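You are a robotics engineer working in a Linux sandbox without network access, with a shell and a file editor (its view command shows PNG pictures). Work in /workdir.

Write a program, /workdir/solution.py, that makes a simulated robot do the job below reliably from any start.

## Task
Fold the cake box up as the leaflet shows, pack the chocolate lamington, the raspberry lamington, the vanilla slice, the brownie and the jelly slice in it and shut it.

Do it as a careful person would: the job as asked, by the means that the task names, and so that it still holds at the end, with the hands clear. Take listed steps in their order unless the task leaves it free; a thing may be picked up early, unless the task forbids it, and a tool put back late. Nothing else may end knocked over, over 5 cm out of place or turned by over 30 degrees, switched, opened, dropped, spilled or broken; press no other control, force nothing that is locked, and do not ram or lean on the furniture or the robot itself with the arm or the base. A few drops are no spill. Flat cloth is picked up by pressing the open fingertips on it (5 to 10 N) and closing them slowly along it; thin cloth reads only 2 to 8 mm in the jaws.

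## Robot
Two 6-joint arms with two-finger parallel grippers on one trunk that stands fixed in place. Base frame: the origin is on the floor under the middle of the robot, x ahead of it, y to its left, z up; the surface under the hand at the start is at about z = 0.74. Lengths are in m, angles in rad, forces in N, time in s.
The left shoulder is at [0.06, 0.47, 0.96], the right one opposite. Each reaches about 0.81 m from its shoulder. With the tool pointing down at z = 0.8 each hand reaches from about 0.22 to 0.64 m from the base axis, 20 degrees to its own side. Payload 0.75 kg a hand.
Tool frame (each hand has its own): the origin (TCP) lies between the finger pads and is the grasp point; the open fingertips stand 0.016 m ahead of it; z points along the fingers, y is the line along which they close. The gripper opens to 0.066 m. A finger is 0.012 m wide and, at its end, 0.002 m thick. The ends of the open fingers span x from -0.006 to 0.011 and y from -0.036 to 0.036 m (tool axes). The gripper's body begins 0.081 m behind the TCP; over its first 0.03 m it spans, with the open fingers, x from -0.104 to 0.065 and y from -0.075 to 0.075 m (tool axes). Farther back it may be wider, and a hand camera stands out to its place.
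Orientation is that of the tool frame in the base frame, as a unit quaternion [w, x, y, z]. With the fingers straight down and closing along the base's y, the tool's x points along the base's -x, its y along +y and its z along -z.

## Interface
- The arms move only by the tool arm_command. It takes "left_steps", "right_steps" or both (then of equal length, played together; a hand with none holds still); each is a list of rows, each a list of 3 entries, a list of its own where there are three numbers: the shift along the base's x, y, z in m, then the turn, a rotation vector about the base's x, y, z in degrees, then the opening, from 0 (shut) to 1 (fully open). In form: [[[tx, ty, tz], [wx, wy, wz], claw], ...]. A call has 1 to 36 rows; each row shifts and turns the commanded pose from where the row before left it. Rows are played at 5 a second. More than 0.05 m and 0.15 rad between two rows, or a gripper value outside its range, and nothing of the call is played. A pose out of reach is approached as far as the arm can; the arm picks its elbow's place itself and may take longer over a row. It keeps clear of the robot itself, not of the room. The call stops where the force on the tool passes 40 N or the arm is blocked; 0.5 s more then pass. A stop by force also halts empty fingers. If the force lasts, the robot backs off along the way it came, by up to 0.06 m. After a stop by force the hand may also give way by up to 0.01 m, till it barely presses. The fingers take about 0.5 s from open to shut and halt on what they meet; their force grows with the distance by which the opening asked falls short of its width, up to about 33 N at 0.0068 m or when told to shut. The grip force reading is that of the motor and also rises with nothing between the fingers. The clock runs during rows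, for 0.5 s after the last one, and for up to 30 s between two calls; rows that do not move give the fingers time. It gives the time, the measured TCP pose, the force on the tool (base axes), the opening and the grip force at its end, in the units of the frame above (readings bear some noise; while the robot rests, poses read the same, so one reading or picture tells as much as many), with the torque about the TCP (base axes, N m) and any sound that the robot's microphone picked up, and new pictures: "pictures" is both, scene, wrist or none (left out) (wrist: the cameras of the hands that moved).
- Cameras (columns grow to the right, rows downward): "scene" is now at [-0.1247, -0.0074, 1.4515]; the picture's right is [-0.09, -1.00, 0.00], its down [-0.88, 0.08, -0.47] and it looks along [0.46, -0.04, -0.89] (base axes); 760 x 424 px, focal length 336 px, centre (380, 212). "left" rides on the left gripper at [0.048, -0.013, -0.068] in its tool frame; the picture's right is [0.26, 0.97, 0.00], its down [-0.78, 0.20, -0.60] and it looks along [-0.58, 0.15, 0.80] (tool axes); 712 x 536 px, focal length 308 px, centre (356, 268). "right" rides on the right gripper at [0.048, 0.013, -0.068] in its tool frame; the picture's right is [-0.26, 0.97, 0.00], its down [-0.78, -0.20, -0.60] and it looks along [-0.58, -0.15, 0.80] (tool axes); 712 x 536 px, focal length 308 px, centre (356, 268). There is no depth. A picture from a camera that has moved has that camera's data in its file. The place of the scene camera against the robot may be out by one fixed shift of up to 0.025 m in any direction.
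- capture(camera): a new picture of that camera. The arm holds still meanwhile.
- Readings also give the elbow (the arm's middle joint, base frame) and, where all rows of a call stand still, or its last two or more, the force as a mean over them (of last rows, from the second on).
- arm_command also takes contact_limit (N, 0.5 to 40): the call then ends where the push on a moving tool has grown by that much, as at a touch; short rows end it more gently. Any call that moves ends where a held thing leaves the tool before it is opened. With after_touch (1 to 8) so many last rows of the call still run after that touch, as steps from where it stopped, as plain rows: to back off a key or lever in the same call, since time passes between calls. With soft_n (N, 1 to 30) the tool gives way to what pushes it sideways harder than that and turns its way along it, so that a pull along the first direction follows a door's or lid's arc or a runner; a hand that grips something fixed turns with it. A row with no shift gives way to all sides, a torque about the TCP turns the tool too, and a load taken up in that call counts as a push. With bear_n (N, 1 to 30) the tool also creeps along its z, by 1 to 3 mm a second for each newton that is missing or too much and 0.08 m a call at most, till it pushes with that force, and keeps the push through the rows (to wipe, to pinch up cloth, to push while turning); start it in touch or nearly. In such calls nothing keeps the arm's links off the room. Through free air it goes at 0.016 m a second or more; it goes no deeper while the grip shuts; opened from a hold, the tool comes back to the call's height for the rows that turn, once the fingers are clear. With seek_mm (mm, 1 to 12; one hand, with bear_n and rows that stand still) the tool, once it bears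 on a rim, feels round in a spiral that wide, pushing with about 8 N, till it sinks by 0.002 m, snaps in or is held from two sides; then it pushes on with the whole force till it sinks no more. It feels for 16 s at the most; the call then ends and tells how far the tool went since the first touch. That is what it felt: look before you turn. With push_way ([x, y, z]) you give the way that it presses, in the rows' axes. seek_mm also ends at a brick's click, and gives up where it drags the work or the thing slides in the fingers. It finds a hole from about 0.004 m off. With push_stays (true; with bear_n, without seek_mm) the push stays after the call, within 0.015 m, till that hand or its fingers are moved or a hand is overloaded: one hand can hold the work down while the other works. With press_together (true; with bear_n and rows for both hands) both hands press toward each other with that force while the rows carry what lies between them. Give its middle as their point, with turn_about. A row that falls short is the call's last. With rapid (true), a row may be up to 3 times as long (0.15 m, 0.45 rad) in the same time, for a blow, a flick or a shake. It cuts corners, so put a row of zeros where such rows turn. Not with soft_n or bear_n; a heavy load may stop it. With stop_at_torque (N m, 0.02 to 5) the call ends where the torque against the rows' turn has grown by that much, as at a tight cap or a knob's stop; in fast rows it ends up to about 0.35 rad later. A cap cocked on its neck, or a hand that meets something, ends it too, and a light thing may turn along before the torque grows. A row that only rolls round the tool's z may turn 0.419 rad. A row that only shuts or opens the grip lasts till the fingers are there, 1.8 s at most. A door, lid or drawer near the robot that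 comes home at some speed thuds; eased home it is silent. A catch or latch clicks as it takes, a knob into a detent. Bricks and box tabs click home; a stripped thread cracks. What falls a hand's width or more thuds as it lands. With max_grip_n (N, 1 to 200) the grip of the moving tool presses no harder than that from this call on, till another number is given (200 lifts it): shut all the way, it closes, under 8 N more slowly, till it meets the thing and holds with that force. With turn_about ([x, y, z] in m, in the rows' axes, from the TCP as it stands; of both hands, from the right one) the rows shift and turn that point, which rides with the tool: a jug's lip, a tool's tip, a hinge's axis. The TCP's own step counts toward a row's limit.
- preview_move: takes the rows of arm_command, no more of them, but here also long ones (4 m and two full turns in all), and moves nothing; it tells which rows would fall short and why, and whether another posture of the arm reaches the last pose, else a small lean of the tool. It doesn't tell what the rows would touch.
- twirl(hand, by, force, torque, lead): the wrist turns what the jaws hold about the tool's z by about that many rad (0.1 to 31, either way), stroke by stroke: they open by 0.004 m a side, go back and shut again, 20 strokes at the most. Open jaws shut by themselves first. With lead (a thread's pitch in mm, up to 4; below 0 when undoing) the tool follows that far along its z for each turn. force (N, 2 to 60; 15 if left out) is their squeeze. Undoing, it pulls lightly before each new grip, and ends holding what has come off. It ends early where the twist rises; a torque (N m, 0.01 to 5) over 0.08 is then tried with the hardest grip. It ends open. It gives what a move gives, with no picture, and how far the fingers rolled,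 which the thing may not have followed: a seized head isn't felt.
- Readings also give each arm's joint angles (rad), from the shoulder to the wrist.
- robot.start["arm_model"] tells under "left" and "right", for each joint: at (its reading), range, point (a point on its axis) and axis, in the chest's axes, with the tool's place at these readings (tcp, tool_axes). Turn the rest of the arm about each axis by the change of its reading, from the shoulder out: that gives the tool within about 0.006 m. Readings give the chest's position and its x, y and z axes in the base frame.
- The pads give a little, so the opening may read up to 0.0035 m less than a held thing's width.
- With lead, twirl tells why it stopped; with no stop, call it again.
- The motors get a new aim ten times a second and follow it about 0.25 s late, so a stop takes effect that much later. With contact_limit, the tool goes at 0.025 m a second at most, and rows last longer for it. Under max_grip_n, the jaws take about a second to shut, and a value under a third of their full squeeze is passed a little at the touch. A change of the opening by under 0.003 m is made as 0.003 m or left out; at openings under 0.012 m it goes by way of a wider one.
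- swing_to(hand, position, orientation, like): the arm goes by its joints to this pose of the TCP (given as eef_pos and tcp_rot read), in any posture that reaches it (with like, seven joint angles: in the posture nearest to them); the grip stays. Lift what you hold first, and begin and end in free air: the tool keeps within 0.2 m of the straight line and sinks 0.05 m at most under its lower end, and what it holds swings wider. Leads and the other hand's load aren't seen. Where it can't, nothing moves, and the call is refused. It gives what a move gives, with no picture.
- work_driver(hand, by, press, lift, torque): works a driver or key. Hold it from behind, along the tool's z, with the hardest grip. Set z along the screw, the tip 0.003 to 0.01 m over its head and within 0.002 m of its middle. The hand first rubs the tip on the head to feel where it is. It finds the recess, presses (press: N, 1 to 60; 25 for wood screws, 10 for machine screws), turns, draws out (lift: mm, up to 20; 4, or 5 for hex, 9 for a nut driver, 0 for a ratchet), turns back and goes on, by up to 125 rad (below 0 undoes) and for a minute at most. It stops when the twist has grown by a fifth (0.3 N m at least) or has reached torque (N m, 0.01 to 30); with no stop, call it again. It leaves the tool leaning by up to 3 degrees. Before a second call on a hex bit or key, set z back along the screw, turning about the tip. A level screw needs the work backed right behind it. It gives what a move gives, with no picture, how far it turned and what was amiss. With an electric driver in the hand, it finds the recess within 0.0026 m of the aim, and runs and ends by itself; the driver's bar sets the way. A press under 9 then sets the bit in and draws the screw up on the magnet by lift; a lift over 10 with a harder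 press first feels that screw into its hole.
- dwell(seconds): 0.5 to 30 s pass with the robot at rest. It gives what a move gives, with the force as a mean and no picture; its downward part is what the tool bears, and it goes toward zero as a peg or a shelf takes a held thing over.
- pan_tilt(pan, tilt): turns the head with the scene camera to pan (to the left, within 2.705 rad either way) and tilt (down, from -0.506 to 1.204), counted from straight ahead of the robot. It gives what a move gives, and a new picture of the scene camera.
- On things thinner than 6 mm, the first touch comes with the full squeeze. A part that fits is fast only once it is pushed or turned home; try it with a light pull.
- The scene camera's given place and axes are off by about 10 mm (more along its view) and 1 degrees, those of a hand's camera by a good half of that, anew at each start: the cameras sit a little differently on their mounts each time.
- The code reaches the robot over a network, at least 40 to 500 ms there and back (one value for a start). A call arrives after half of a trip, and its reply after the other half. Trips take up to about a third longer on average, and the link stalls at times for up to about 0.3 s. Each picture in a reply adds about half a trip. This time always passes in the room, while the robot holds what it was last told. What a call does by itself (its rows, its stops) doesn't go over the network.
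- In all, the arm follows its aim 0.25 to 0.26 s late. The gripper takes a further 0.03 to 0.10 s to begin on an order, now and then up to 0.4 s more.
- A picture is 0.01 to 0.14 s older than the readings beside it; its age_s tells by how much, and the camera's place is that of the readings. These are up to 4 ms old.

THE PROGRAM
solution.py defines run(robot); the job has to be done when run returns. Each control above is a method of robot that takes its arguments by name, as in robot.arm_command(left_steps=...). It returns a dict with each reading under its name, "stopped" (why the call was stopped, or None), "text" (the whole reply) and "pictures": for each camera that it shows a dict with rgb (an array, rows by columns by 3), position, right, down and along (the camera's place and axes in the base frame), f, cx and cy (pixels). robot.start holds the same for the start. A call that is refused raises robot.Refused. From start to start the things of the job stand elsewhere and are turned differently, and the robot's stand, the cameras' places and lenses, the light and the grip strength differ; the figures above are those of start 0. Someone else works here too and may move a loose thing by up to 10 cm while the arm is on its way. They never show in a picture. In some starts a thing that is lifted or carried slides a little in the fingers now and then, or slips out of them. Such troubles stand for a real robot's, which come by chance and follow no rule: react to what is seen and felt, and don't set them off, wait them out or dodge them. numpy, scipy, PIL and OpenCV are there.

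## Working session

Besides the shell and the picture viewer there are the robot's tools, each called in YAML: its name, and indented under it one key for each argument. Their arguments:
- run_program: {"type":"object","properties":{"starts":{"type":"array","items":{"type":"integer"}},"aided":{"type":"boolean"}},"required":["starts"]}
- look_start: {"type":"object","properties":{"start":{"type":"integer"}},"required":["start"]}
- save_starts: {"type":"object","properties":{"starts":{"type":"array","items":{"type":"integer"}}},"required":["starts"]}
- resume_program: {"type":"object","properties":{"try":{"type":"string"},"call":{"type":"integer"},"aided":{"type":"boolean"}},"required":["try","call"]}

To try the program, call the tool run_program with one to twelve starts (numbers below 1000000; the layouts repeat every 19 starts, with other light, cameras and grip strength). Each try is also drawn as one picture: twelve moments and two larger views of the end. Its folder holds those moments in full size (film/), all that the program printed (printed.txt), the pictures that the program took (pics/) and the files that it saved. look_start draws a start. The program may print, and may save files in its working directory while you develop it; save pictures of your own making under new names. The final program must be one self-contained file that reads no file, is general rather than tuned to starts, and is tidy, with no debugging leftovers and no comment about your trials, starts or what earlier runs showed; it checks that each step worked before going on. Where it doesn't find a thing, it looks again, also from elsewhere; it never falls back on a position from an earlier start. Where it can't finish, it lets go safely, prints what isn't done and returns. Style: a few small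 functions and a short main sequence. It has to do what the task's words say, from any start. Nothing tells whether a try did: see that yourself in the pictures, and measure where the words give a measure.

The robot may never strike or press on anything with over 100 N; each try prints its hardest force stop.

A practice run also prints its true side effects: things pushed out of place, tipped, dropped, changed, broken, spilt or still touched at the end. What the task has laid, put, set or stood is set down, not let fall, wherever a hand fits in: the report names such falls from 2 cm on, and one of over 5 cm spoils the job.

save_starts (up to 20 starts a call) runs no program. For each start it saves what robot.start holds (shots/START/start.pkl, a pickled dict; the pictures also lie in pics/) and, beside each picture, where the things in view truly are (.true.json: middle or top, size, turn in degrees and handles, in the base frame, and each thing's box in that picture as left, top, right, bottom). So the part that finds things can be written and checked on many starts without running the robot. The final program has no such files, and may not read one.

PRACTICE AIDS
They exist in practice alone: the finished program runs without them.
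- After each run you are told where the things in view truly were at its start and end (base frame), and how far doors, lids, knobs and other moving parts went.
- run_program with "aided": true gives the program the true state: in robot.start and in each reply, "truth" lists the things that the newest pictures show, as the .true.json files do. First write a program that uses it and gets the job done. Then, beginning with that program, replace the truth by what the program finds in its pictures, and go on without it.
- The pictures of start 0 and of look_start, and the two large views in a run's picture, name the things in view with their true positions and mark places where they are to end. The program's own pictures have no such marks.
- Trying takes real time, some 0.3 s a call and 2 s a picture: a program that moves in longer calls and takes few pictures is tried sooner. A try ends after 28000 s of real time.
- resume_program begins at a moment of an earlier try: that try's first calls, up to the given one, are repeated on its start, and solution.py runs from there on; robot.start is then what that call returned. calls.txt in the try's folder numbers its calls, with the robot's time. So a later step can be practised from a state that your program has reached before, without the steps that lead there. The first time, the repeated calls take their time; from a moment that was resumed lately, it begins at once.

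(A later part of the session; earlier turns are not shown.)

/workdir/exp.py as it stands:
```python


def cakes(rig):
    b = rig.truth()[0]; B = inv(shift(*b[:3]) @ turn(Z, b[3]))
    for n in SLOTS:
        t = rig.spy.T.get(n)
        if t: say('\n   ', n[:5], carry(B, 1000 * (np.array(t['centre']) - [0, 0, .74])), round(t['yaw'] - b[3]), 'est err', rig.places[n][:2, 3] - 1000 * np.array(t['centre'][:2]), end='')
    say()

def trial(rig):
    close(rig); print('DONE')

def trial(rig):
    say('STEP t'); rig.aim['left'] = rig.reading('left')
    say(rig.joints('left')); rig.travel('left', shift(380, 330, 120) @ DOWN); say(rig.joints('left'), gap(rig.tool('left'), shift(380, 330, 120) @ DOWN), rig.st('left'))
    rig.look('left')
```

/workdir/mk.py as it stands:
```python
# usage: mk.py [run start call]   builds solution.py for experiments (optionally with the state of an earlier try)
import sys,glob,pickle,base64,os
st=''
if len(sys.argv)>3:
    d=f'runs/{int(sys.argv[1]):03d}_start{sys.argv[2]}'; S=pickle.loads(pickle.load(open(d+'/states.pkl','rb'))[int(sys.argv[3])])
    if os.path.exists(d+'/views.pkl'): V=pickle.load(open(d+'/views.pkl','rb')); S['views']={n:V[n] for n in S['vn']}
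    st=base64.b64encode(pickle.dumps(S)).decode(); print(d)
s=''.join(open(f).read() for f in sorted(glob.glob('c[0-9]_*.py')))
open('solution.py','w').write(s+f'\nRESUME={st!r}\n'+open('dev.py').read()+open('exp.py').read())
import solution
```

```bash
cd /workdir && cp old/ctx13a/exp.py exp.py && python3 mk.py && cat c1_geo.py c2_pic.py
```

```text
"""Folds the cake box, packs the five cakes and shuts the lid.

Lengths are in mm and angles in degrees. World: the robot's base axes, with z = 0 on the table.
Box frame: origin under the middle of the base, x toward the right side, y toward the lid.
"""
import re
from itertools import combinations, product

import cv2
import numpy as np
from scipy.ndimage import map_coordinates
from scipy.optimize import least_squares
from scipy.spatial.transform import Rotation

TABLE_Z = 0.74
X, Y, Z = np.eye(3)


class Failed(Exception):
    """A step that did not work, even when tried again."""


class Astray(Exception):
    """The box is not as it was thought to be."""


# ---------------------------------------------------------------- geometry

def pose(R=np.eye(3), p=(0, 0, 0)):
    T = np.eye(4)
    T[:3, :3], T[:3, 3] = R, p
    return T


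def shift(x=0., y=0., z=0.):
    return pose(p=(x, y, z))


def turn(axis, degrees=1., about=(0, 0, 0)):
    R = cv2.Rodrigues(np.radians(degrees) * np.asarray(axis, float))[0]
    return pose(R, about - R @ about)


def carry(T, points):
    return np.asarray(points, float) @ T[:3, :3].T + T[:3, 3]


def gap(A, B):
    """Shift and turn (rotation vector) that lead from pose A to pose B."""
    return np.r_[B[:3, 3] - A[:3, 3], Rotation.from_matrix(B[:3, :3] @ A[:3, :3].T).as_rotvec(degrees=True)]


def nudge(T, d):
    """Pose T shifted by d[:3] and turned by d[3:] about its own origin."""
    return shift(*d[:3]) @ turn(d[3:], about=T[:3, 3]) @ T


def sin(degrees):
    return np.sin(np.radians(degrees))


def cos(degrees):
    return np.cos(np.radians(degrees))


def heading(v):
    return np.degrees(np.arctan2(v[1], v[0]))


inv, norm = np.linalg.inv, np.linalg.norm
DOWN = turn(Y, 180)
TIPS = shift(4, 0, 16)      # from the TCP to the point between the fingertips


# ---------------------------------------------------------------- the card blank

def rectangle(x0, x1, y0, y1):
    return [(x0, y0), (x1, y0), (x1, y1), (x0, y1)]


def mirrored(outline, sx=-1, sy=1):
    return [(sx * x, sy * y) for x, y in outline][::sx * sy]


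SIDE = rectangle(91.5, 144.5, -93, 93)
EAR = [(94, -93), (94, -152), (131, -152), (143, -134), (143, -93)]
WING = [(87, 153), (97, 157), (108, 166), (119, 182), (129, 204), (129, 310), (87, 327)]
INNER = [(32, -205.7), (34, -208.7), (66, -208.7), (68, -205.7), (86.5, -205.7), (88.5, -156.5)]
# panel: (parent, a point of its crease, the way it sticks out, outline), all as the blank lies flat
PANELS = {
    'base': (None, (0, 0), 0, rectangle(-91.5, 91.5, -96.5, 96.5)),
    'right side': ('base', (91.5, 0), 0, SIDE),
    'left side': ('base', (-91.5, 0), 180, mirrored(SIDE)),
    'right front ear': ('right side', (118.5, -93), -90, EAR),
    'left front ear': ('left side', (-118.5, -93), -90, mirrored(EAR)),
    'right back ear': ('right side', (118.5, 93), 90, mirrored(EAR, 1, -1)),
    'left back ear': ('left side', (-118.5, 93), 90, mirrored(EAR, -1, -1)),
    'front wall': ('base', (0, -96.5), -90, rectangle(-91.5, 91.5, -149.5, -96.5)),
    'wall top': ('front wall', (0, -149.5), -90, rectangle(-88.5, 88.5, -156.5, -149.5)),
    'inner wall': ('wall top', (0, -156.5), -90, INNER + mirrored(INNER)),
    'back wall': ('base', (0, 96.5), 90, rectangle(-91.5, 91.5, 96.5, 150)),
    'lid': ('back wall', (0, 150), 90, rectangle(-87, 87, 150, 333)),
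    'lid flap': ('lid', (0, 333), 90, [(78, 333), (67, 377), (-67, 377), (-78, 333)]),
    'right lid wing': ('lid', (87, 257), 0, WING),
    'left lid wing': ('lid', (-87, 257), 180, mirrored(WING)),
}
NAMES = list(PANELS)
CREASES = NAMES[1:]


def flat_hinge(name):
    """Frame on a crease of the flat blank: x out along the panel, z up."""
    _, point, way, _ = PANELS[name]
    return shift(*point) @ turn(Z, way)


def panel_frames(box, angles):
    """For each panel, the pose that takes its flat outline (mid-thickness at z = 0) into the world."""
    frames = {'base': box @ shift(z=1.5)}
    for name, angle in zip(CREASES, angles):
        H = flat_hinge(name)
        frames[name] = frames[PANELS[name][0]] @ turn(H[:3, 1], -angle, H[:3, 3])
    return frames


def hangs_on(name, crease):
    return name is not None and (name == crease or hangs_on(PANELS[name][0], crease))


def edge_samples(step=5):
    """Points along the edges of all panels, on both faces and between them: panel number, place, direction."""
    rows = []
    for i, name in enumerate(NAMES):
        P = np.array(PANELS[name][3], float)
        for a, b in zip(P, np.roll(P, -1, 0)):
            n = int(norm(b - a) // step)
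            rows += [(i, *(a + (j + .5) / n * (b - a)), z, *(b - a) / norm(b - a), 0)
                     for j in range(n) for z in (-1.5, 0, 1.5)]
    rows = np.array(rows)
    return rows[:, 0].astype(int), rows[:, 1:4], rows[:, 4:]


EDGE_PANEL, EDGE_POINT, EDGE_WAY = edge_samples()
PANEL_MASKS = [cv2.fillPoly(np.zeros((800, 800), np.uint8), [np.round(PANELS[name][3]).astype(np.int32) + 400], 1) for name in NAMES]
MOVES_WITH = np.array([[hangs_on(name, crease) for crease in CREASES] for name in NAMES])


def set_after(angle, hold=0.):
    """Where a crease comes to rest after it was bent to this angle and held for so many seconds."""
    return np.maximum(0., (.6 + .003 * hold) * (angle - 15))

# ---------------------------------------------------------------- pictures

class Picture:
    """A camera's picture, with maps of what is table, card and robot."""

    def __init__(self, data):
        self.f, self.centre = data['f'], np.array([data['cx'], data['cy']]) - .5
        axes = Rotation.from_matrix(np.c_[data['right'], data['down'], data['along']]).as_matrix()
        self.given = pose(axes, 1000 * (np.array(data['position']) - TABLE_Z * Z))
        self.rgb = cv2.GaussianBlur(data['rgb'].astype(np.float32), (0, 0), .7) + 1
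        self.grey = self.rgb.mean(2)
        self.red, self.warm = (np.log(self.rgb[..., i] / self.rgb[..., i + 1]) for i in (0, 1))
        table = (self.red < -.06) & (self.warm > 0) & (self.grey > 50)
        card = (abs(self.red - .19) < .16) & (abs(self.warm - .33) < .18) & (self.grey > 80)
        green, brown, self.light = (np.median(image[where]) if where.sum() > 300 else usual for image, where, usual in
                                    ((self.red, table, -.17), (self.red, card, .13), (self.grey, card, 150)))
        colour = np.dstack([self.red, self.warm, np.log(self.grey)])
        self.colour = colour - (np.median(colour[table], 0) if table.sum() > 300 else (-.15, .14, 4.8))
        dim = self.grey < .42 * self.light
        self.near = len(dim) > 500          # a hand's camera
        self.dark = cv2.dilate(opened(dim, 15 if self.near else 5).astype(np.uint8), np.ones((5, 5))) > 0
        self.card = np.clip(2 * (self.red - green) / (brown - green) - 1, -1, 1)      # 1 card, -1 table, 0 neither
        self.card[(self.card > 0) & (self.colour[..., 1] < .01)] = 0
        self.card -= .5 * self.near * ((self.colour[..., 1] < .01) & (self.colour[..., 0] < .3) & (self.grey > 100) & (self.card > -.5))
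        self.card[dim] = .7
        self.card[self.dark] = 0
        slope = np.hypot(*np.gradient(np.log(self.grey)))
        self.on_card = cv2.erode(cv2.blur(self.card, (3, 3)), np.ones((7, 7) if self.near else (3, 3))) > .3
        self.busy = cv2.GaussianBlur(np.tanh(slope / .06), (0, 0), 1.5 if self.near else .6) * self.on_card

    def project(self, camera, points):
        d = (points - camera[:3, 3]) @ camera[:3, :3]
        return self.centre + self.f * d[..., :2] / np.maximum(d[..., 2:], 1), d[..., 2]

    def on_plane(self, camera, pixels, z=0.):
        rays = np.c_[(np.asarray(pixels) - self.centre) / self.f, np.ones(len(pixels))] @ camera[:3, :3].T
        return camera[:3, 3] + rays * ((z - camera[2, 3]) / rays[:, 2:])

    def fill(self, mask, camera, corners, value=1):
        """Draws a flat polygon, cut off where it passes behind the camera."""
        depth, kept = (corners - camera[:3, 3]) @ camera[:3, 2] - 15, []
        for i in range(len(corners)):
            if (depth[i - 1] > 0) != (depth[i] > 0):
                kept.append(corners[i] + (corners[i - 1] - corners[i]) * depth[i] / (depth[i] - depth[i - 1]))
            if depth[i] > 0:
                kept.append(corners[i])
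        if kept:
            cv2.fillPoly(mask, [np.round(16 * self.project(camera, np.array(kept))[0]).astype(np.int32)], value, shift=4)

    def silhouette(self, camera, frames):
        mask = np.zeros(self.grey.shape, np.uint8)
        for name, T in frames.items():
            outline = np.array(PANELS[name][3], float)
            for z in (-1.5, 0, 1.5):
                self.fill(mask, camera, carry(T, np.c_[outline, np.full(len(outline), z)]))
        return mask

    def depth(self, camera, frames, pixels):
        """How far from the camera the model's nearest panel lies at these pixels."""
        rays, nearest = np.c_[(pixels - self.centre) / self.f, np.ones(len(pixels))], np.full(len(pixels), np.inf)
        for name, mask in zip(NAMES, PANEL_MASKS):
            C = inv(frames[name]) @ camera
            way = rays @ C[:3, :3].T
            t = -C[2, 3] / (way[:, 2] + 1e-9)
            u, v = np.clip(C[:2, 3] + t[:, None] * way[:, :2] + 400.5, 0, 799).astype(int).T
            nearest = np.where((mask[v, u] > 0) & (t > 15), np.minimum(nearest, t), nearest)
        return nearest

    def edge_points(self, camera, frames):
        """The model's edge points that show: panel, place, pixel, outward normal, and whether card lies behind them."""
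        T = np.array([frames[name] for name in NAMES])[EDGE_PANEL]
        P = np.einsum('nij,nj->ni', T[:, :3, :3], EDGE_POINT) + T[:, :3, 3]
        uv, depth = self.project(camera, P)
        along = self.project(camera, P + .5 * np.einsum('nij,nj->ni', T[:, :3, :3], EDGE_WAY))[0] - uv
        n = along[:, ::-1] * [1, -1] / (norm(along, axis=1)[:, None] + 1e-9)
        mask = self.silhouette(camera, frames)
        ahead, behind = (sample(mask, uv + k * n, 0) for k in (1.2, -1.2))
        n[ahead > behind] *= -1
        within = (depth > 20) & (uv > 3).all(1) & (uv < np.array(mask.shape[::-1]) - 4).all(1)
        outer = within & (EDGE_POINT[:, 2] != 0) & (ahead != behind) & (sample(mask, uv + 4 * n, 0) == 0)
        inner = within & (EDGE_POINT[:, 2] == 0) & (sample(self.on_card, uv, 0) > 0)
        step = n[inner] * (1 + 2.5 * self.f / depth[inner, None])
        here, *sides = (self.depth(camera, frames, uv[inner] + k * step) - depth[inner] for k in (0, 1, -1))
        inner[inner] = (here > -4) & (np.max(sides, 0) > 12) & (np.max(sides, 0) < 500)
        keep = outer | inner
        return EDGE_PANEL[keep], P[keep], uv[keep], n[keep], inner[keep]

    def find_seams(self, uv, n, reach):
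        """How far along n an edge of card shows against other card, and whether one does."""
        s = np.arange(-reach - 1, reach + 1.5, .5)
        busy = sample(self.busy, uv[:, None] + s[:, None] * n[:, None])
        best = (busy * (1 - .3 * abs(s) / reach)).argmax(1)
        peak = np.maximum(0, busy - .7 * busy[np.arange(len(uv)), best, None]) * (abs(s - s[best, None]) < 5)
        return peak @ s / (peak.sum(1) + 1e-9), (busy.max(1) > .3) & (abs(s[best]) <= reach)

    def find_edges(self, uv, n, reach):
        """How far along n the card really ends, and whether such an edge shows at all."""
        w = max(3, reach // 4)
        s = np.arange(-reach - w, reach + w + 1)
        sums = np.c_[np.zeros(len(uv)), np.cumsum(sample(self.card, uv[:, None] + s[:, None] * n[:, None]), 1)]
        i = np.arange(w, len(s) - w)
        inside, outside = (sums[:, i] - sums[:, i - w]) / w, (sums[:, i + 1] - sums[:, i + 1 + w]) / w
        clear = np.minimum(inside, outside) > .4
        best = (np.where(clear, inside + outside, -2) - .2 * abs(s[i]) / reach).argmax(1)
        r, k = np.arange(len(uv)), i[best]
        return s[k] + (sums[r, k + 3] - sums[r, k - 2]) / 2, clear[r, best]

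    def patches(self, test):
        """The patches whose colour passes this test: outline, free part of it, and colour."""
        colour = cv2.GaussianBlur(self.colour.astype(np.float32), (0, 0), 1.5 if self.near else .3)
        mask = cv2.medianBlur(test(*colour.T).T.astype(np.uint8), 5 if self.near else 3)
        hidden = np.pad((self.dark & (colour[..., 0] < .25))[1:-1, 1:-1], 1, constant_values=1)
        hidden = cv2.dilate(hidden.astype(np.uint8), np.ones((7, 7))) > 0
        for outline in cv2.findContours(mask, cv2.RETR_EXTERNAL, cv2.CHAIN_APPROX_NONE)[0]:
            u, v = outline[:, 0].T
            if (~hidden[v, u]).sum() > 20:
                inside = cv2.fillPoly(np.zeros_like(mask), [outline], 1) > 0
                yield outline[:, 0], outline[~hidden[v, u], 0], np.median(colour[inside], 0)

    def hull(self, camera, points):
        return cv2.convexHull(self.project(camera, points)[0].astype(np.float32))[:, 0]

    def fit_block(self, camera, pixels, corners, guess):
        """The level pose at which a block with these corners has its outline on these pixels."""
        def placed(v):
            return shift(*v[:2]) @ guess @ turn(Z, v[2])

        def misfit(v):
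            uv = self.project(camera, carry(placed(v), corners))[0]
            uv = uv[cv2.convexHull(uv.astype(np.float32), returnPoints=False)[:, 0]]
            n = (np.roll(uv, -1, 0) - uv)[:, ::-1] * [1, -1]
            n /= norm(n, axis=1)[:, None]
            return np.r_[(pixels @ n.T - (n * uv).sum(1)).max(1) + v[3], v[3]]

        fits = [least_squares(misfit, [0, 0, yaw, 1.], loss='soft_l1', max_nfev=25) for yaw in (0, 45, 90, 135)]
        return placed(min(fits, key=lambda fit: fit.cost).x)


def opened(mask, size):
    """The mask without its parts that are narrower than size."""
    return cv2.morphologyEx(mask.astype(np.uint8), cv2.MORPH_OPEN, np.ones((size, size))) > 0


def sample(image, pixels, order=1):
    return map_coordinates(image, [pixels[..., 1], pixels[..., 0]], order=order, mode='nearest')


def finger_edges(width):
    """Points on the fingers' outlines (frame between the fingertips), their direction, and the way into the finger."""
    rows = []
    for s in (1, -1):
        near, far = np.array([4.9, s * width / 2, 0]), np.array([-4.8, s * width / 2, 0])
        outer, up_far, up_near = near + s * 2.45 * Y, np.array([-.352, s * .095, -1]), np.array([.213, s * .4, -1])
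        for a, b, inward, n in ((near - 2 * X, far + 2 * X, -Z, 6), (far + 3 * up_far, far + 40 * up_far, X, 10),
                                (outer + 3 * up_near, outer + 22 * up_near, -X, 10)):
            rows += [(a + u * (b - a), (b - a) / norm(b - a), inward) for u in np.linspace(0, 1, n)]
    return [np.array(column) for column in zip(*rows)]


def camera_mount(picture, given, width):
    """The hand camera's pose against the fingertips, from how the open fingers show in its picture."""
    P, way, inward = finger_edges(width)

    def outline(camera, moved=0):
        uv, along, into = (picture.project(camera, P - moved + .1 * d)[0] for d in (0, way, inward))
        n = (along - uv)[..., ::-1] * [1, -1]
        return uv, -n / norm(n, axis=-1, keepdims=True) * np.sign(((into - uv) * n).sum(-1, keepdims=True))

    grid = np.stack(np.meshgrid(*[np.arange(-18, 19, 2.)] * 3), -1).reshape(-1, 1, 3)
    uv, n = outline(given, grid)
    soft = cv2.GaussianBlur(np.clip(picture.grey, 60, 100), (0, 0), 3)
    d = np.r_[grid[(sample(soft, uv + 6 * n) - sample(soft, uv - 6 * n)).sum(1).argmax(), 0], 0, 0, 0]
    for reach in (10, 4):
        uv, n = outline(nudge(given, d))
        line = uv[:, None] + np.arange(-reach, reach + .1, .25)[:, None] * n[:, None]
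        step = sample(picture.grey, line + n[:, None]) - sample(picture.grey, line - n[:, None])
        edge, seen = line[np.arange(len(uv)), step.argmax(1)], step.max(1) > 15
        d = least_squares(lambda d: np.r_[((outline(nudge(given, d))[0] - edge) * n).sum(1) * seen, d[:3] / 12, d[3:] / .5],
                          d, loss='soft_l1').x
    return nudge(given, d)
```

```bash
cd /workdir && cat c3_rig.py
```

```text
# ---------------------------------------------------------------- the arms

ROBOT_FRONT = 175
# Balls that cover the gripper with its cameras: x, y, z from the point between the fingertips, and radius.
HAND = np.array([(0, 0, -30, 30), (0, 50, -70, 22), (0, -50, -70, 22), (0, 55, -98, 25), (0, -55, -98, 25), (0, 0, -98, 25),
                 (38, 0, -87, 25), (-85, 0, -119, 30), (0, 0, -140, 42), (0, 0, -190, 42)])


def hand_balls(poses):
    return np.array([carry(T, HAND[:, :3]) for T in poses])


def steps(rows):
    """What arm_command takes to lead through these poses and openings."""
    moves = [gap(a[0] @ inv(TIPS), b[0] @ inv(TIPS)) for a, b in zip(rows, rows[1:])]
    return [[list(d[:3] / 1000), list(d[3:]), float(np.clip(jaws / 66, 0, 1))] for d, (_, jaws) in zip(moves, rows[1:])]


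class Arm:
    """Kinematics of one arm. Its poses are those of the point between the fingertips."""
    JOINTS = [0, 1, 3, 4, 5, 6]
    STIFFNESS = np.array([43, 265, 227, 10.4, 37, 10.4])    # N m for each rad

    def __init__(self, start, hand):
        model, chest = start['arm_model'][hand], 1000 * (np.array(start['chest position']) - TABLE_Z * Z)
        self.at, self.range = (np.degrees(model[key])[self.JOINTS] for key in ('at', 'range'))
        self.points = 1000 * np.array(model['point'])[self.JOINTS] + chest
        self.axes = np.array(model['axis'])[self.JOINTS]
        self.axes /= norm(self.axes, axis=1)[:, None]
        tool = Rotation.from_matrix(np.transpose(model['tool_axes'])).as_matrix()
        self.home = pose(tool, 1000 * np.array(model['tcp']) + chest) @ TIPS
        self.shoulder = self.points[1]
        self.range[2, 0] = 22       # a straighter elbow adds no reach

    def forward(self, q):
        """The pose at these joint angles, and how it shifts and turns with each degree of each joint."""
        T, axes, points = np.eye(4), [], []
        for axis, point, angle in zip(self.axes, self.points, q - self.at):
            axes.append(T[:3, :3] @ axis)
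            points.append(carry(T, point))
            T = T @ turn(axis, angle, point)
        T = T @ self.home
        return T, np.c_[np.radians(np.cross(axes, T[:3, 3] - np.array(points))), axes].T

    def inverse(self, goal, q):
        """Joint angles near q for this pose; where it is out of reach, for one close to it."""
        weight = np.array([1, 1, 1, 1.5, 1.5, 1.5])
        for _ in range(40):
            T, J = self.forward(q)
            J, e = J * weight[:, None], gap(T, goal) * weight
            step = np.linalg.solve(J.T @ J + (.002 + 1e-3 * e @ e) * np.eye(6), J.T @ e)
            q = q + step / max(1, abs(step).max() / 20)
            if abs(step).max() < .005:
                break
        return q

    def strain(self, q, push):
        """How far past q the joints must aim for the fingertips to push with this force."""
        return np.degrees(np.degrees(self.forward(q)[1][:3]).T @ push / 1000 / self.STIFFNESS)

    def drawn_in(self, T):
        """This pose, drawn toward the shoulder if the arm would be nearly stretched there."""
        d = carry(T, (-4, 0, -216)) - self.shoulder
        return shift(*d[:2] * min(0, np.sqrt(590 ** 2 - d[2] ** 2) / norm(d[:2]) - 1)) @ T

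    def posture(self, goal):
        """The elbow-up joint angles for a pose, with the wrist rolled as little as may be."""
        way = heading(goal[:3, 3] - self.shoulder)
        roll = (heading(-goal[:3, 0] + goal[:3, 2] * goal[2, 0] / (goal[2, 2] - 1)) - way + 180) % 360 - 180
        return self.inverse(goal, np.array([way * self.axes[0, 2], -10, 100, 0, 75, -roll * self.axes[0, 2]]))


# ---------------------------------------------------------------- what is known, and how it is kept up to date

# Places in the state: each arm's joint offsets and what is left of its error where it now is,
# the error of the scene camera, the box's pose (x, y, z, roll, pitch, yaw) and its crease angles.
OFFSET = {'left': slice(0, 6), 'right': slice(6, 12)}
LOCAL = {'left': slice(12, 18), 'right': slice(18, 24), 'scene': slice(24, 30)}
BOX, ANGLES, STATE = slice(30, 36), slice(36, 50), 50
FINENESS = 1 / np.array([.1, .1, .1, .08, .08, .08])
LOCAL_SPREAD = np.array([2, 2, 2.5, .5, .5, .5])


class Rig:
    """The robot together with a Kalman filter over its own errors and the state of the box."""

    def __init__(self, robot):
        self.robot, self.now, self.solved = robot, dict(robot.start), {}
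        self.arms = {hand: Arm(robot.start, hand) for hand in OFFSET}
        self.x = np.zeros(STATE)
        self.P = np.diag(np.r_[[2.5] * 12, LOCAL_SPREAD, LOCAL_SPREAD, [15] * 3, [1.2] * 3, [.05] * 20] ** 2)
        self.aim = {hand: self.reading(hand) for hand in OFFSET}        # where the motors were told to go
        self.trim = {hand: np.zeros(6) for hand in OFFSET}              # what the aim needs on top to get there
        self.going = {hand: np.zeros(6) for hand in OFFSET}             # which way each joint last moved
        self.jaws = {hand: 66. for hand in OFFSET}
        self.mount, self.views, self.places = {}, [], {}                # hand cameras, scene pictures, cakes and board
        self.lean = None                                                # of the right hand as it shuts the lid
        self.clicked, self.firm = False, ()                             # the tabs, and the creases that they hold

    # readings

    def joints(self, hand):
        """The joint angles, steadied by the finer reading of the tool's pose."""
        key = (*self.now[hand + '_eef_pos'], *self.now[hand + '_tcp_rot'])
        if key not in self.solved:
            rough = np.degrees(self.now[hand + '_joint angles'])[Arm.JOINTS]
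            T, J = self.arms[hand].forward(rough)
            J, e = J * FINENESS[:, None], gap(T, self.reading(hand)) * FINENESS
            self.solved[key] = rough + np.linalg.solve(J.T @ J + 150 * np.eye(6), J.T @ e)
        return self.solved[key]

    def reading(self, hand):
        R = Rotation.from_quat(np.roll(self.now[hand + '_tcp_rot'], -1)).as_matrix()
        return pose(R, 1000 * (np.array(self.now[hand + '_eef_pos']) - TABLE_Z * Z)) @ TIPS

    def tool(self, hand, x=None):
        x = self.x if x is None else x
        return nudge(self.arms[hand].forward(self.joints(hand) + x[OFFSET[hand]])[0], x[LOCAL[hand]])

    def width(self, hand):
        return 1000 * self.now[hand + '_width']

    def squeeze(self, hand):
        return self.now[hand + '_grasp_force']

    def force(self, hand):
        return np.array(self.now[hand + '_force'])

    def give(self, hand):
        """About how many mm the arm yields to each newton that it presses down with."""
        return norm((self.tool(hand)[:3, 3] - self.arms[hand].shoulder)[:2]) ** 2 / 4e5

    # the box

    def box(self, x=None):
        p = (self.x if x is None else x)[BOX]
        return shift(*p[:3]) @ turn(Z, p[5]) @ turn(Y, p[4]) @ turn(X, p[3])

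    def frames(self, x=None):
        return panel_frames(self.box(x), (self.x if x is None else x)[ANGLES])

    def bent(self, angles):
        """The panels' frames if these creases stood at other angles."""
        return panel_frames(self.box(), [angles.get(name, self.angle(name)) for name in CREASES])

    def hinge(self, name):
        return self.frames()[PANELS[name][0]] @ flat_hinge(name)

    def angle(self, name):
        return self.x[ANGLES][CREASES.index(name)]

    def outline(self):
        """Points along all edges of the box."""
        return np.concatenate([carry(T, EDGE_POINT[EDGE_PANEL == i][::8]) for i, T in enumerate(self.frames().values())])

    @property
    def ceiling(self):
        """The height at which a hand clears the box."""
        return max(110., self.outline()[:, 2].max() + 42)

    def forget(self, i, value, spread):
        self.P[i, :] = self.P[:, i] = 0
        self.x[i], self.P[i, i] = value, spread ** 2

    def expect(self, name, angle, spread):
        self.forget(ANGLES.start + CREASES.index(name), angle, spread)

    def disturbed(self, mm=8., degrees=3., moved=np.eye(4)):
        """The box has been handled: moved on the table as given, and by about so much more."""
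        T = moved @ self.box()
        self.x[BOX][[0, 1, 5]] = T[0, 3], T[1, 3], heading(T[:3, 0])
        self.P[BOX, BOX] += np.diag([mm, mm, 0, 0, 0, degrees]) ** 2

    # looking

    def capture(self, camera):
        reply = self.robot.capture(camera=camera)
        self.now.update(reply)
        picture = Picture(reply['pictures'][camera])
        picture.name = camera
        if camera != 'scene' and camera not in self.mount:
            self.mount[camera] = camera_mount(picture, inv(self.reading(camera)) @ picture.given, self.width(camera))
        return picture

    def camera(self, picture, x=None):
        x = self.x if x is None else x
        if picture.name == 'scene':
            return nudge(picture.given, x[LOCAL['scene']])
        return self.tool(picture.name, x) @ self.mount[picture.name]

    def sensitivity(self, picture, x, panels, P, n):
        """How many pixels each model point moves along n for a unit of each state."""
        camera, frames, name = self.camera(picture, x), self.frames(x), picture.name
        d = (P - camera[:3, 3]) @ camera[:3, :3]
        G = picture.f / d[:, 2:] * np.c_[n, -(n * d[:, :2]).sum(1) / d[:, 2]] @ camera[:3, :3].T

        def rigid(centre):
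            return np.c_[G, np.radians(np.cross(P - centre, G))]

        J = np.zeros((len(P), STATE))
        J[:, LOCAL[name]] = -rigid((camera if name == 'scene' else self.tool(name, x))[:3, 3])
        if name != 'scene':
            J[:, OFFSET[name]] = J[:, LOCAL[name]] @ self.arms[name].forward(self.joints(name))[1]
        J[:, BOX] = rigid(x[BOX][:3])
        J[:, BOX][:, 3:] = J[:, BOX][:, 3:] @ turn(Z, x[BOX][5])[:3, :3]
        for i, crease in enumerate(CREASES):
            H = frames[crease] @ flat_hinge(crease)
            J[:, ANGLES.start + i] = -rigid(H[:3, 3])[:, 3:] @ H[:3, 1] * MOVES_WITH[panels, i]
        return J

    def fit(self, picture):
        """Fits the model's edges to those in a picture."""
        x, prior = self.x, inv(self.P)
        for reach in (40, 25, 25, 15, 10, 6, 4, 4):
            panels, P, uv, n, inner = picture.edge_points(self.camera(picture, x), self.frames(x))
            offset, seen = picture.find_edges(uv, n, reach)
            offset[inner], seen[inner] = picture.find_seams(uv[inner], n[inner], reach)
            seen[inner] &= reach <= (15 if picture.near else 6)
            J, offset = self.sensitivity(picture, x, panels[seen], P[seen], n[seen]), offset[seen]
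            step, spread = np.zeros(STATE), max(1, reach / 6)
            for _ in range(6):
                weight = .15 / (spread ** 2 + (offset - J @ step) ** 2)
                information = prior + J.T @ (J * weight[:, None])
                step = np.linalg.solve(information, J.T @ (weight * offset) - prior @ (x - self.x))
            x = x + step
        self.x, self.P = x, inv(information)

    def agreement(self, picture):
        """Share of the picture's card and table near the model's outline that is as the model has it."""
        mask, band = picture.silhouette(self.camera(picture), self.frames()), np.ones((25, 25) if picture.near else (11, 11))
        near = cv2.dilate(mask, band) > 0
        wrong = np.maximum(0, picture.card * (1 - 2. * mask))[near].sum()
        return 1 - wrong / (abs(picture.card[near & (cv2.erode(mask, band) == 0)]).sum() + (10000 if picture.near else 1500))

    def support(self, picture):
        """How many of the model's edge points the picture bears out, less those that it belies."""
        _, _, uv, n, inner = picture.edge_points(self.camera(picture), self.frames())
        inside, outside = (sample(picture.card, uv + k * n * (1 + picture.near)) for k in (-1.5, 1.5))
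        return np.where(inner, np.clip(4 * sample(picture.busy, uv) - 1.2, -1, 1), np.minimum(inside, -outside)).sum()

    def search(self, picture):
        """Finds the box anew in a scene picture, by trying its outline all over the table."""
        camera, (x, y, yaw), found = self.camera(picture), self.x[BOX][[0, 1, 5]], []
        uv = picture.project(camera, np.mgrid[-650:651:5, -650:651:5, 0:1][..., 0].transpose(1, 2, 0) + (x, y, 0))[0]
        card = sample(np.pad(picture.card[1:-1, 1:-1], 1), uv).astype(np.float32)
        for turned in yaw + np.arange(-48, 49, 6):
            mask = picture.silhouette(camera, panel_frames(shift(x, y) @ turn(Z, turned), self.x[ANGLES]))
            shape = sample(mask, uv[45:-45, 45:-45], 0).astype(np.float32)
            match = cv2.matchTemplate(card, 2 * shape - cv2.dilate(shape, np.ones((11, 11))), cv2.TM_CCORR)
            i, j = np.unravel_index(match.argmax(), match.shape)
            found.append((match[i, j], x + 5 * (i - 45), y + 5 * (j - 45), turned))
        for i, value, spread in zip((0, 1, 5), max(found)[1:], (25, 25, 5)):
            self.forget(BOX.start + i, value, spread)
        self.fit(picture)

    def look(self, camera):
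        """Takes a picture and brings the model up to date with it."""
        picture, before = self.capture(camera), (self.x.copy(), self.P.copy())
        self.disturbed(1, .3)
        self.fit(picture)
        if camera == 'scene' and self.agreement(picture) < .88:
            self.x, self.P = before
            self.search(picture)
        self.note(picture)
        if self.agreement(picture) < .7:
            self.x, self.P = before
            raise Astray
        return picture

    def judge(self, *outcomes, hand='left'):
        """Finds out by looking which of these sets of crease angles has come about. The first is the likeliest."""
        pictures, results = [self.capture('scene'), self.capture(hand)], []
        self.disturbed()
        self.P[ANGLES, ANGLES] += np.diag([0 if name in self.firm else 16 if self.angle(name) > 20 else 1 for name in CREASES])
        x, P = self.x, self.P
        for outcome in outcomes:
            self.x, self.P = x.copy(), P.copy()
            for name, angle in outcome.items():
                self.expect(name, angle, 6)
            for picture in pictures:
                self.fit(picture)
            results.append((sum(map(self.support, pictures)) + 4 * (not results), self.x, self.P))
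        _, self.x, self.P = max(results, key=lambda result: result[0])
        say('judge', *[f"{r[0]:.0f}:{','.join(f'{r[1][ANGLES][CREASES.index(c)]:.0f}' for c in o)}" for r, o in zip(results, outcomes)])
        self.note(*pictures)
        if min(map(self.agreement, pictures)) < .7:
            raise Astray

    # moving

    def motors(self, hand, goal, q):
        """The angles near q that the motors must read for the fingertips to be at goal."""
        offset = self.x[OFFSET[hand]]
        return self.arms[hand].inverse(nudge(goal, -self.x[LOCAL[hand]]), q + offset) - offset

    def lead(self, hand, angles):
        """Poses to aim at for these joint angles: each joint trails its aim by its friction."""
        arm, last, poses = self.arms[hand], self.joints(hand), []
        for q in angles:
            reach = norm((arm.forward(q)[0][:3, 3] - arm.shoulder)[:2])
            self.going[hand], last = np.clip(self.going[hand] + (q - last) / .15, -1, 1), q
            poses.append(arm.forward(q + self.going[hand] * [.1, .33 + reach / 1200, .3, .1, .1, .1])[0])
        return poses

    def rows(self, hand, way, mm, degrees):
        """The aim and the opening before and after each row, on a way through (pose as read, opening) waypoints."""
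        rows = [(self.aim[hand], self.jaws[hand])]
        for T, jaws in way:
            last, was = rows[-1]
            d = gap(last, nudge(T, self.trim[hand]))
            n = int(max(norm(d[:3]) / mm, norm(d[3:]) / degrees) - .01) + 1
            rows += [(nudge(last, u * d), was + u * (jaws - was)) for u in np.arange(1, n + 1) / n]
        return rows

    def play(self, ways, mm=10., degrees=4., **options):
        """Moves one or both hands through waypoints as read. Tells whether they got through unhindered."""
        rows = {hand: self.rows(hand, way, mm, degrees) for hand, way in ways.items()}
        count, before = max(map(len, rows.values())), {hand: self.joints(hand) for hand in ways}
        rows = {hand: r + r[-1:] * (count - len(r)) for hand, r in rows.items()}
        for first in range(0, count - 1, 36):
            self.now.update(self.robot.arm_command(**{h + '_steps': steps(r[first:first + 37]) for h, r in rows.items()}, **options))
            self.clicked |= 'click' in self.now['text']
            short = re.search(r'out of reach.*?row (\d+).*?short by ([\d.]+) m and ([\d.]+) rad', self.now['text'])
            hindered = bool(self.now['stopped']) or 'out of reach' in self.now['text']
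            if hindered:
                break
        for hand in ways:
            self.aim[hand], self.jaws[hand] = rows[hand][-1]
            if short and not self.now['stopped']:
                asked = rows[hand][first + int(short[1])][0]
                d, most = gap(asked, self.reading(hand)).reshape(2, 3), (1000 * float(short[2]), np.degrees(float(short[3])))
                self.aim[hand] = nudge(asked, (d.T * np.minimum(1, most / (norm(d, axis=1) + 1e-9))).T.ravel())
            elif hindered:
                self.aim[hand], self.trim[hand] = self.reading(hand), np.zeros(6)
            kept, i = np.exp(-norm(self.joints(hand) - before[hand]) / 60), LOCAL[hand]
            self.x[i] *= kept
            self.P[i, :] *= kept
            self.P[:, i] *= kept
            self.P[i, i] += np.diag((1.02 - kept ** 2) * LOCAL_SPREAD ** 2)
        return not hindered

    def solve(self, hand, poses):
        angles = [self.joints(hand)]
        for goal in poses:
            angles.append(self.motors(hand, goal, angles[-1]))
        return angles[1:]

    def margin(self, hand, poses, floor=-30.):
        """By how much the joints keep inside their ranges and the hand off the robot; below 0 if out of reach."""
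        arm = self.arms[hand]
        x, _, z = (hand_balls(poses) - HAND[:, 3:]).T
        q, least = None, (x - ROBOT_FRONT + np.clip(z - 190, 0, 30)).min()
        for goal in poses:
            if least < floor:
                break
            q = self.motors(hand, goal, arm.posture(goal) if q is None else q)
            missed = norm(gap(arm.forward(q + self.x[OFFSET[hand]])[0], nudge(goal, -self.x[LOCAL[hand]])))
            least = min(least, *(q - arm.range[:, 0]), *(arm.range[:, 1] - q), q[4] - 15, 180 if missed < 1 else -missed)
        return least

    def as_read(self, hand, way):
        poses, jaws, pushes = zip(*[(*waypoint, 0 * Z)[:3] for waypoint in way])
        angles = [q + self.arms[hand].strain(q, push) for q, push in zip(self.solve(hand, poses), pushes)]
        return list(zip(self.lead(hand, angles), jaws))

    def move(self, hand, *way, **options):
        """Moves a hand through waypoints: (pose, opening), or (pose, opening, force to push with).

        Where a push proves too hard, it goes on from there with a lighter one.
        """
        for _ in range(3):
            if self.play({hand: self.as_read(hand, way)}, **options):
                return True
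            if all(len(waypoint) < 3 for waypoint in way):
                break
            reached = np.argmin([norm(gap(self.tool(hand), T)) + abs(jaws - self.width(hand)) for T, jaws, *_ in way])
            way = [(T, jaws, *[.65 * f for f in push]) for T, jaws, *push in way[reached:]]
        return False

    def wait(self, seconds):
        self.now.update(self.robot.dwell(seconds=max(.5, seconds)))

    def grip(self, hand, jaws, newtons=200):
        self.jaws[hand] = jaws
        self.play({hand: [(nudge(self.aim[hand], -self.trim[hand]), jaws)]}, max_grip_n=newtons)

    def settle(self, hand, goal, jaws, tolerance=1., tries=3):
        """Goes to a pose in free air and corrects what the soft joints fall short of it."""
        if not self.move(hand, (goal, jaws), mm=15):
            return False
        for _ in range(tries):
            error = gap(self.tool(hand), goal)
            say(error, end='', level=2)
            if norm(error[:3]) < tolerance and norm(error[3:]) < tolerance:
                break
            self.trim[hand] = np.clip(self.trim[hand] + error, -15, 15)
            self.move(hand, (goal, jaws))
        say(gap(self.tool(hand), goal), level=2)
        return norm(gap(self.tool(hand), goal)[:3]) < 5

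    def press(self, hand, goal, jaws, newtons):
        """Presses the fingertips down at this pose till the motors bear about this force. Gives the push that does it."""
        asked = newtons - 22
        for _ in range(6):
            self.move(hand, (goal, jaws, -asked * Z), mm=5)
            missing = newtons - self.force(hand)[2]
            if missing < 2.5:
                break
            asked += min(.8 * missing, 12)
        return asked

    def unwind(self, hand):
        """Lifts a hand whose wrist is straight or bent back, and swings it by its joints into the usual posture."""
        arm, q = self.arms[hand], self.joints(hand)
        self.play({hand: [(arm.forward(q - u * np.array([0, 20, 10, 0, 0, 0]))[0], self.jaws[hand]) for u in np.linspace(0, 1, 6)]}, 30, 8)
        goal = arm.drawn_in(shift(*self.reading(hand)[:2, 3], self.ceiling + 100) @ DOWN)
        T, like = goal @ inv(TIPS), np.insert(np.radians(arm.posture(goal)), 2, 0)
        self.now.update(self.robot.swing_to(hand=hand, position=list(T[:3, 3] / 1000 + TABLE_Z * Z), like=list(like),
                                            orientation=list(np.roll(Rotation.from_matrix(T[:3, :3]).as_quat(), 1))))
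        self.aim[hand], self.trim[hand] = goal, np.zeros(6)

    def travel(self, hand, goal, jaws=66., height=None):
        """Goes to a pose by way of a safe height, turning the joints evenly."""
        arm = self.arms[hand]
        for _ in range(3):
            if self.joints(hand)[4] < 12:
                self.unwind(hand)
            up, over = (arm.drawn_in(shift(z=max(0, (height or self.ceiling) - T[2, 3])) @ T) for T in (self.tool(hand), goal))
            q0, q1 = self.motors(hand, up, self.joints(hand)), self.motors(hand, over, arm.posture(over))
            a, b = (arm.forward(q)[0][:3, 3] for q in (q0, q1))
            angles = [q0]
            for u in np.linspace(0, 1, int(abs(q1 - q0).max() // 7) + 2)[1:]:
                q = q0 + u * (q1 - q0)
                angles.append(arm.inverse(arm.drawn_in(pose(arm.forward(q)[0][:3, :3], a + u * (b - a))), q))
            poses = self.lead(hand, angles + [self.motors(hand, goal, q1)])
            self.trim[hand] *= [.5, .5, 1, .5, .5, .5]
            way = [(T, jaws if i else self.jaws[hand]) for i, T in enumerate(poses)]
            if self.play({hand: way}, 35, 8, **({'max_grip_n': 200} if jaws else {})) or norm(gap(self.tool(hand), goal)) < 25:
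                return
        raise Failed(f'the way of the {hand} hand is blocked')

    def park(self, hand):
        rest = shift(340, 600 if hand == 'left' else -450, 260) @ DOWN
        if norm(gap(self.tool(hand), rest)) > 50:
            self.travel(hand, rest, height=max(self.ceiling, 200))
```

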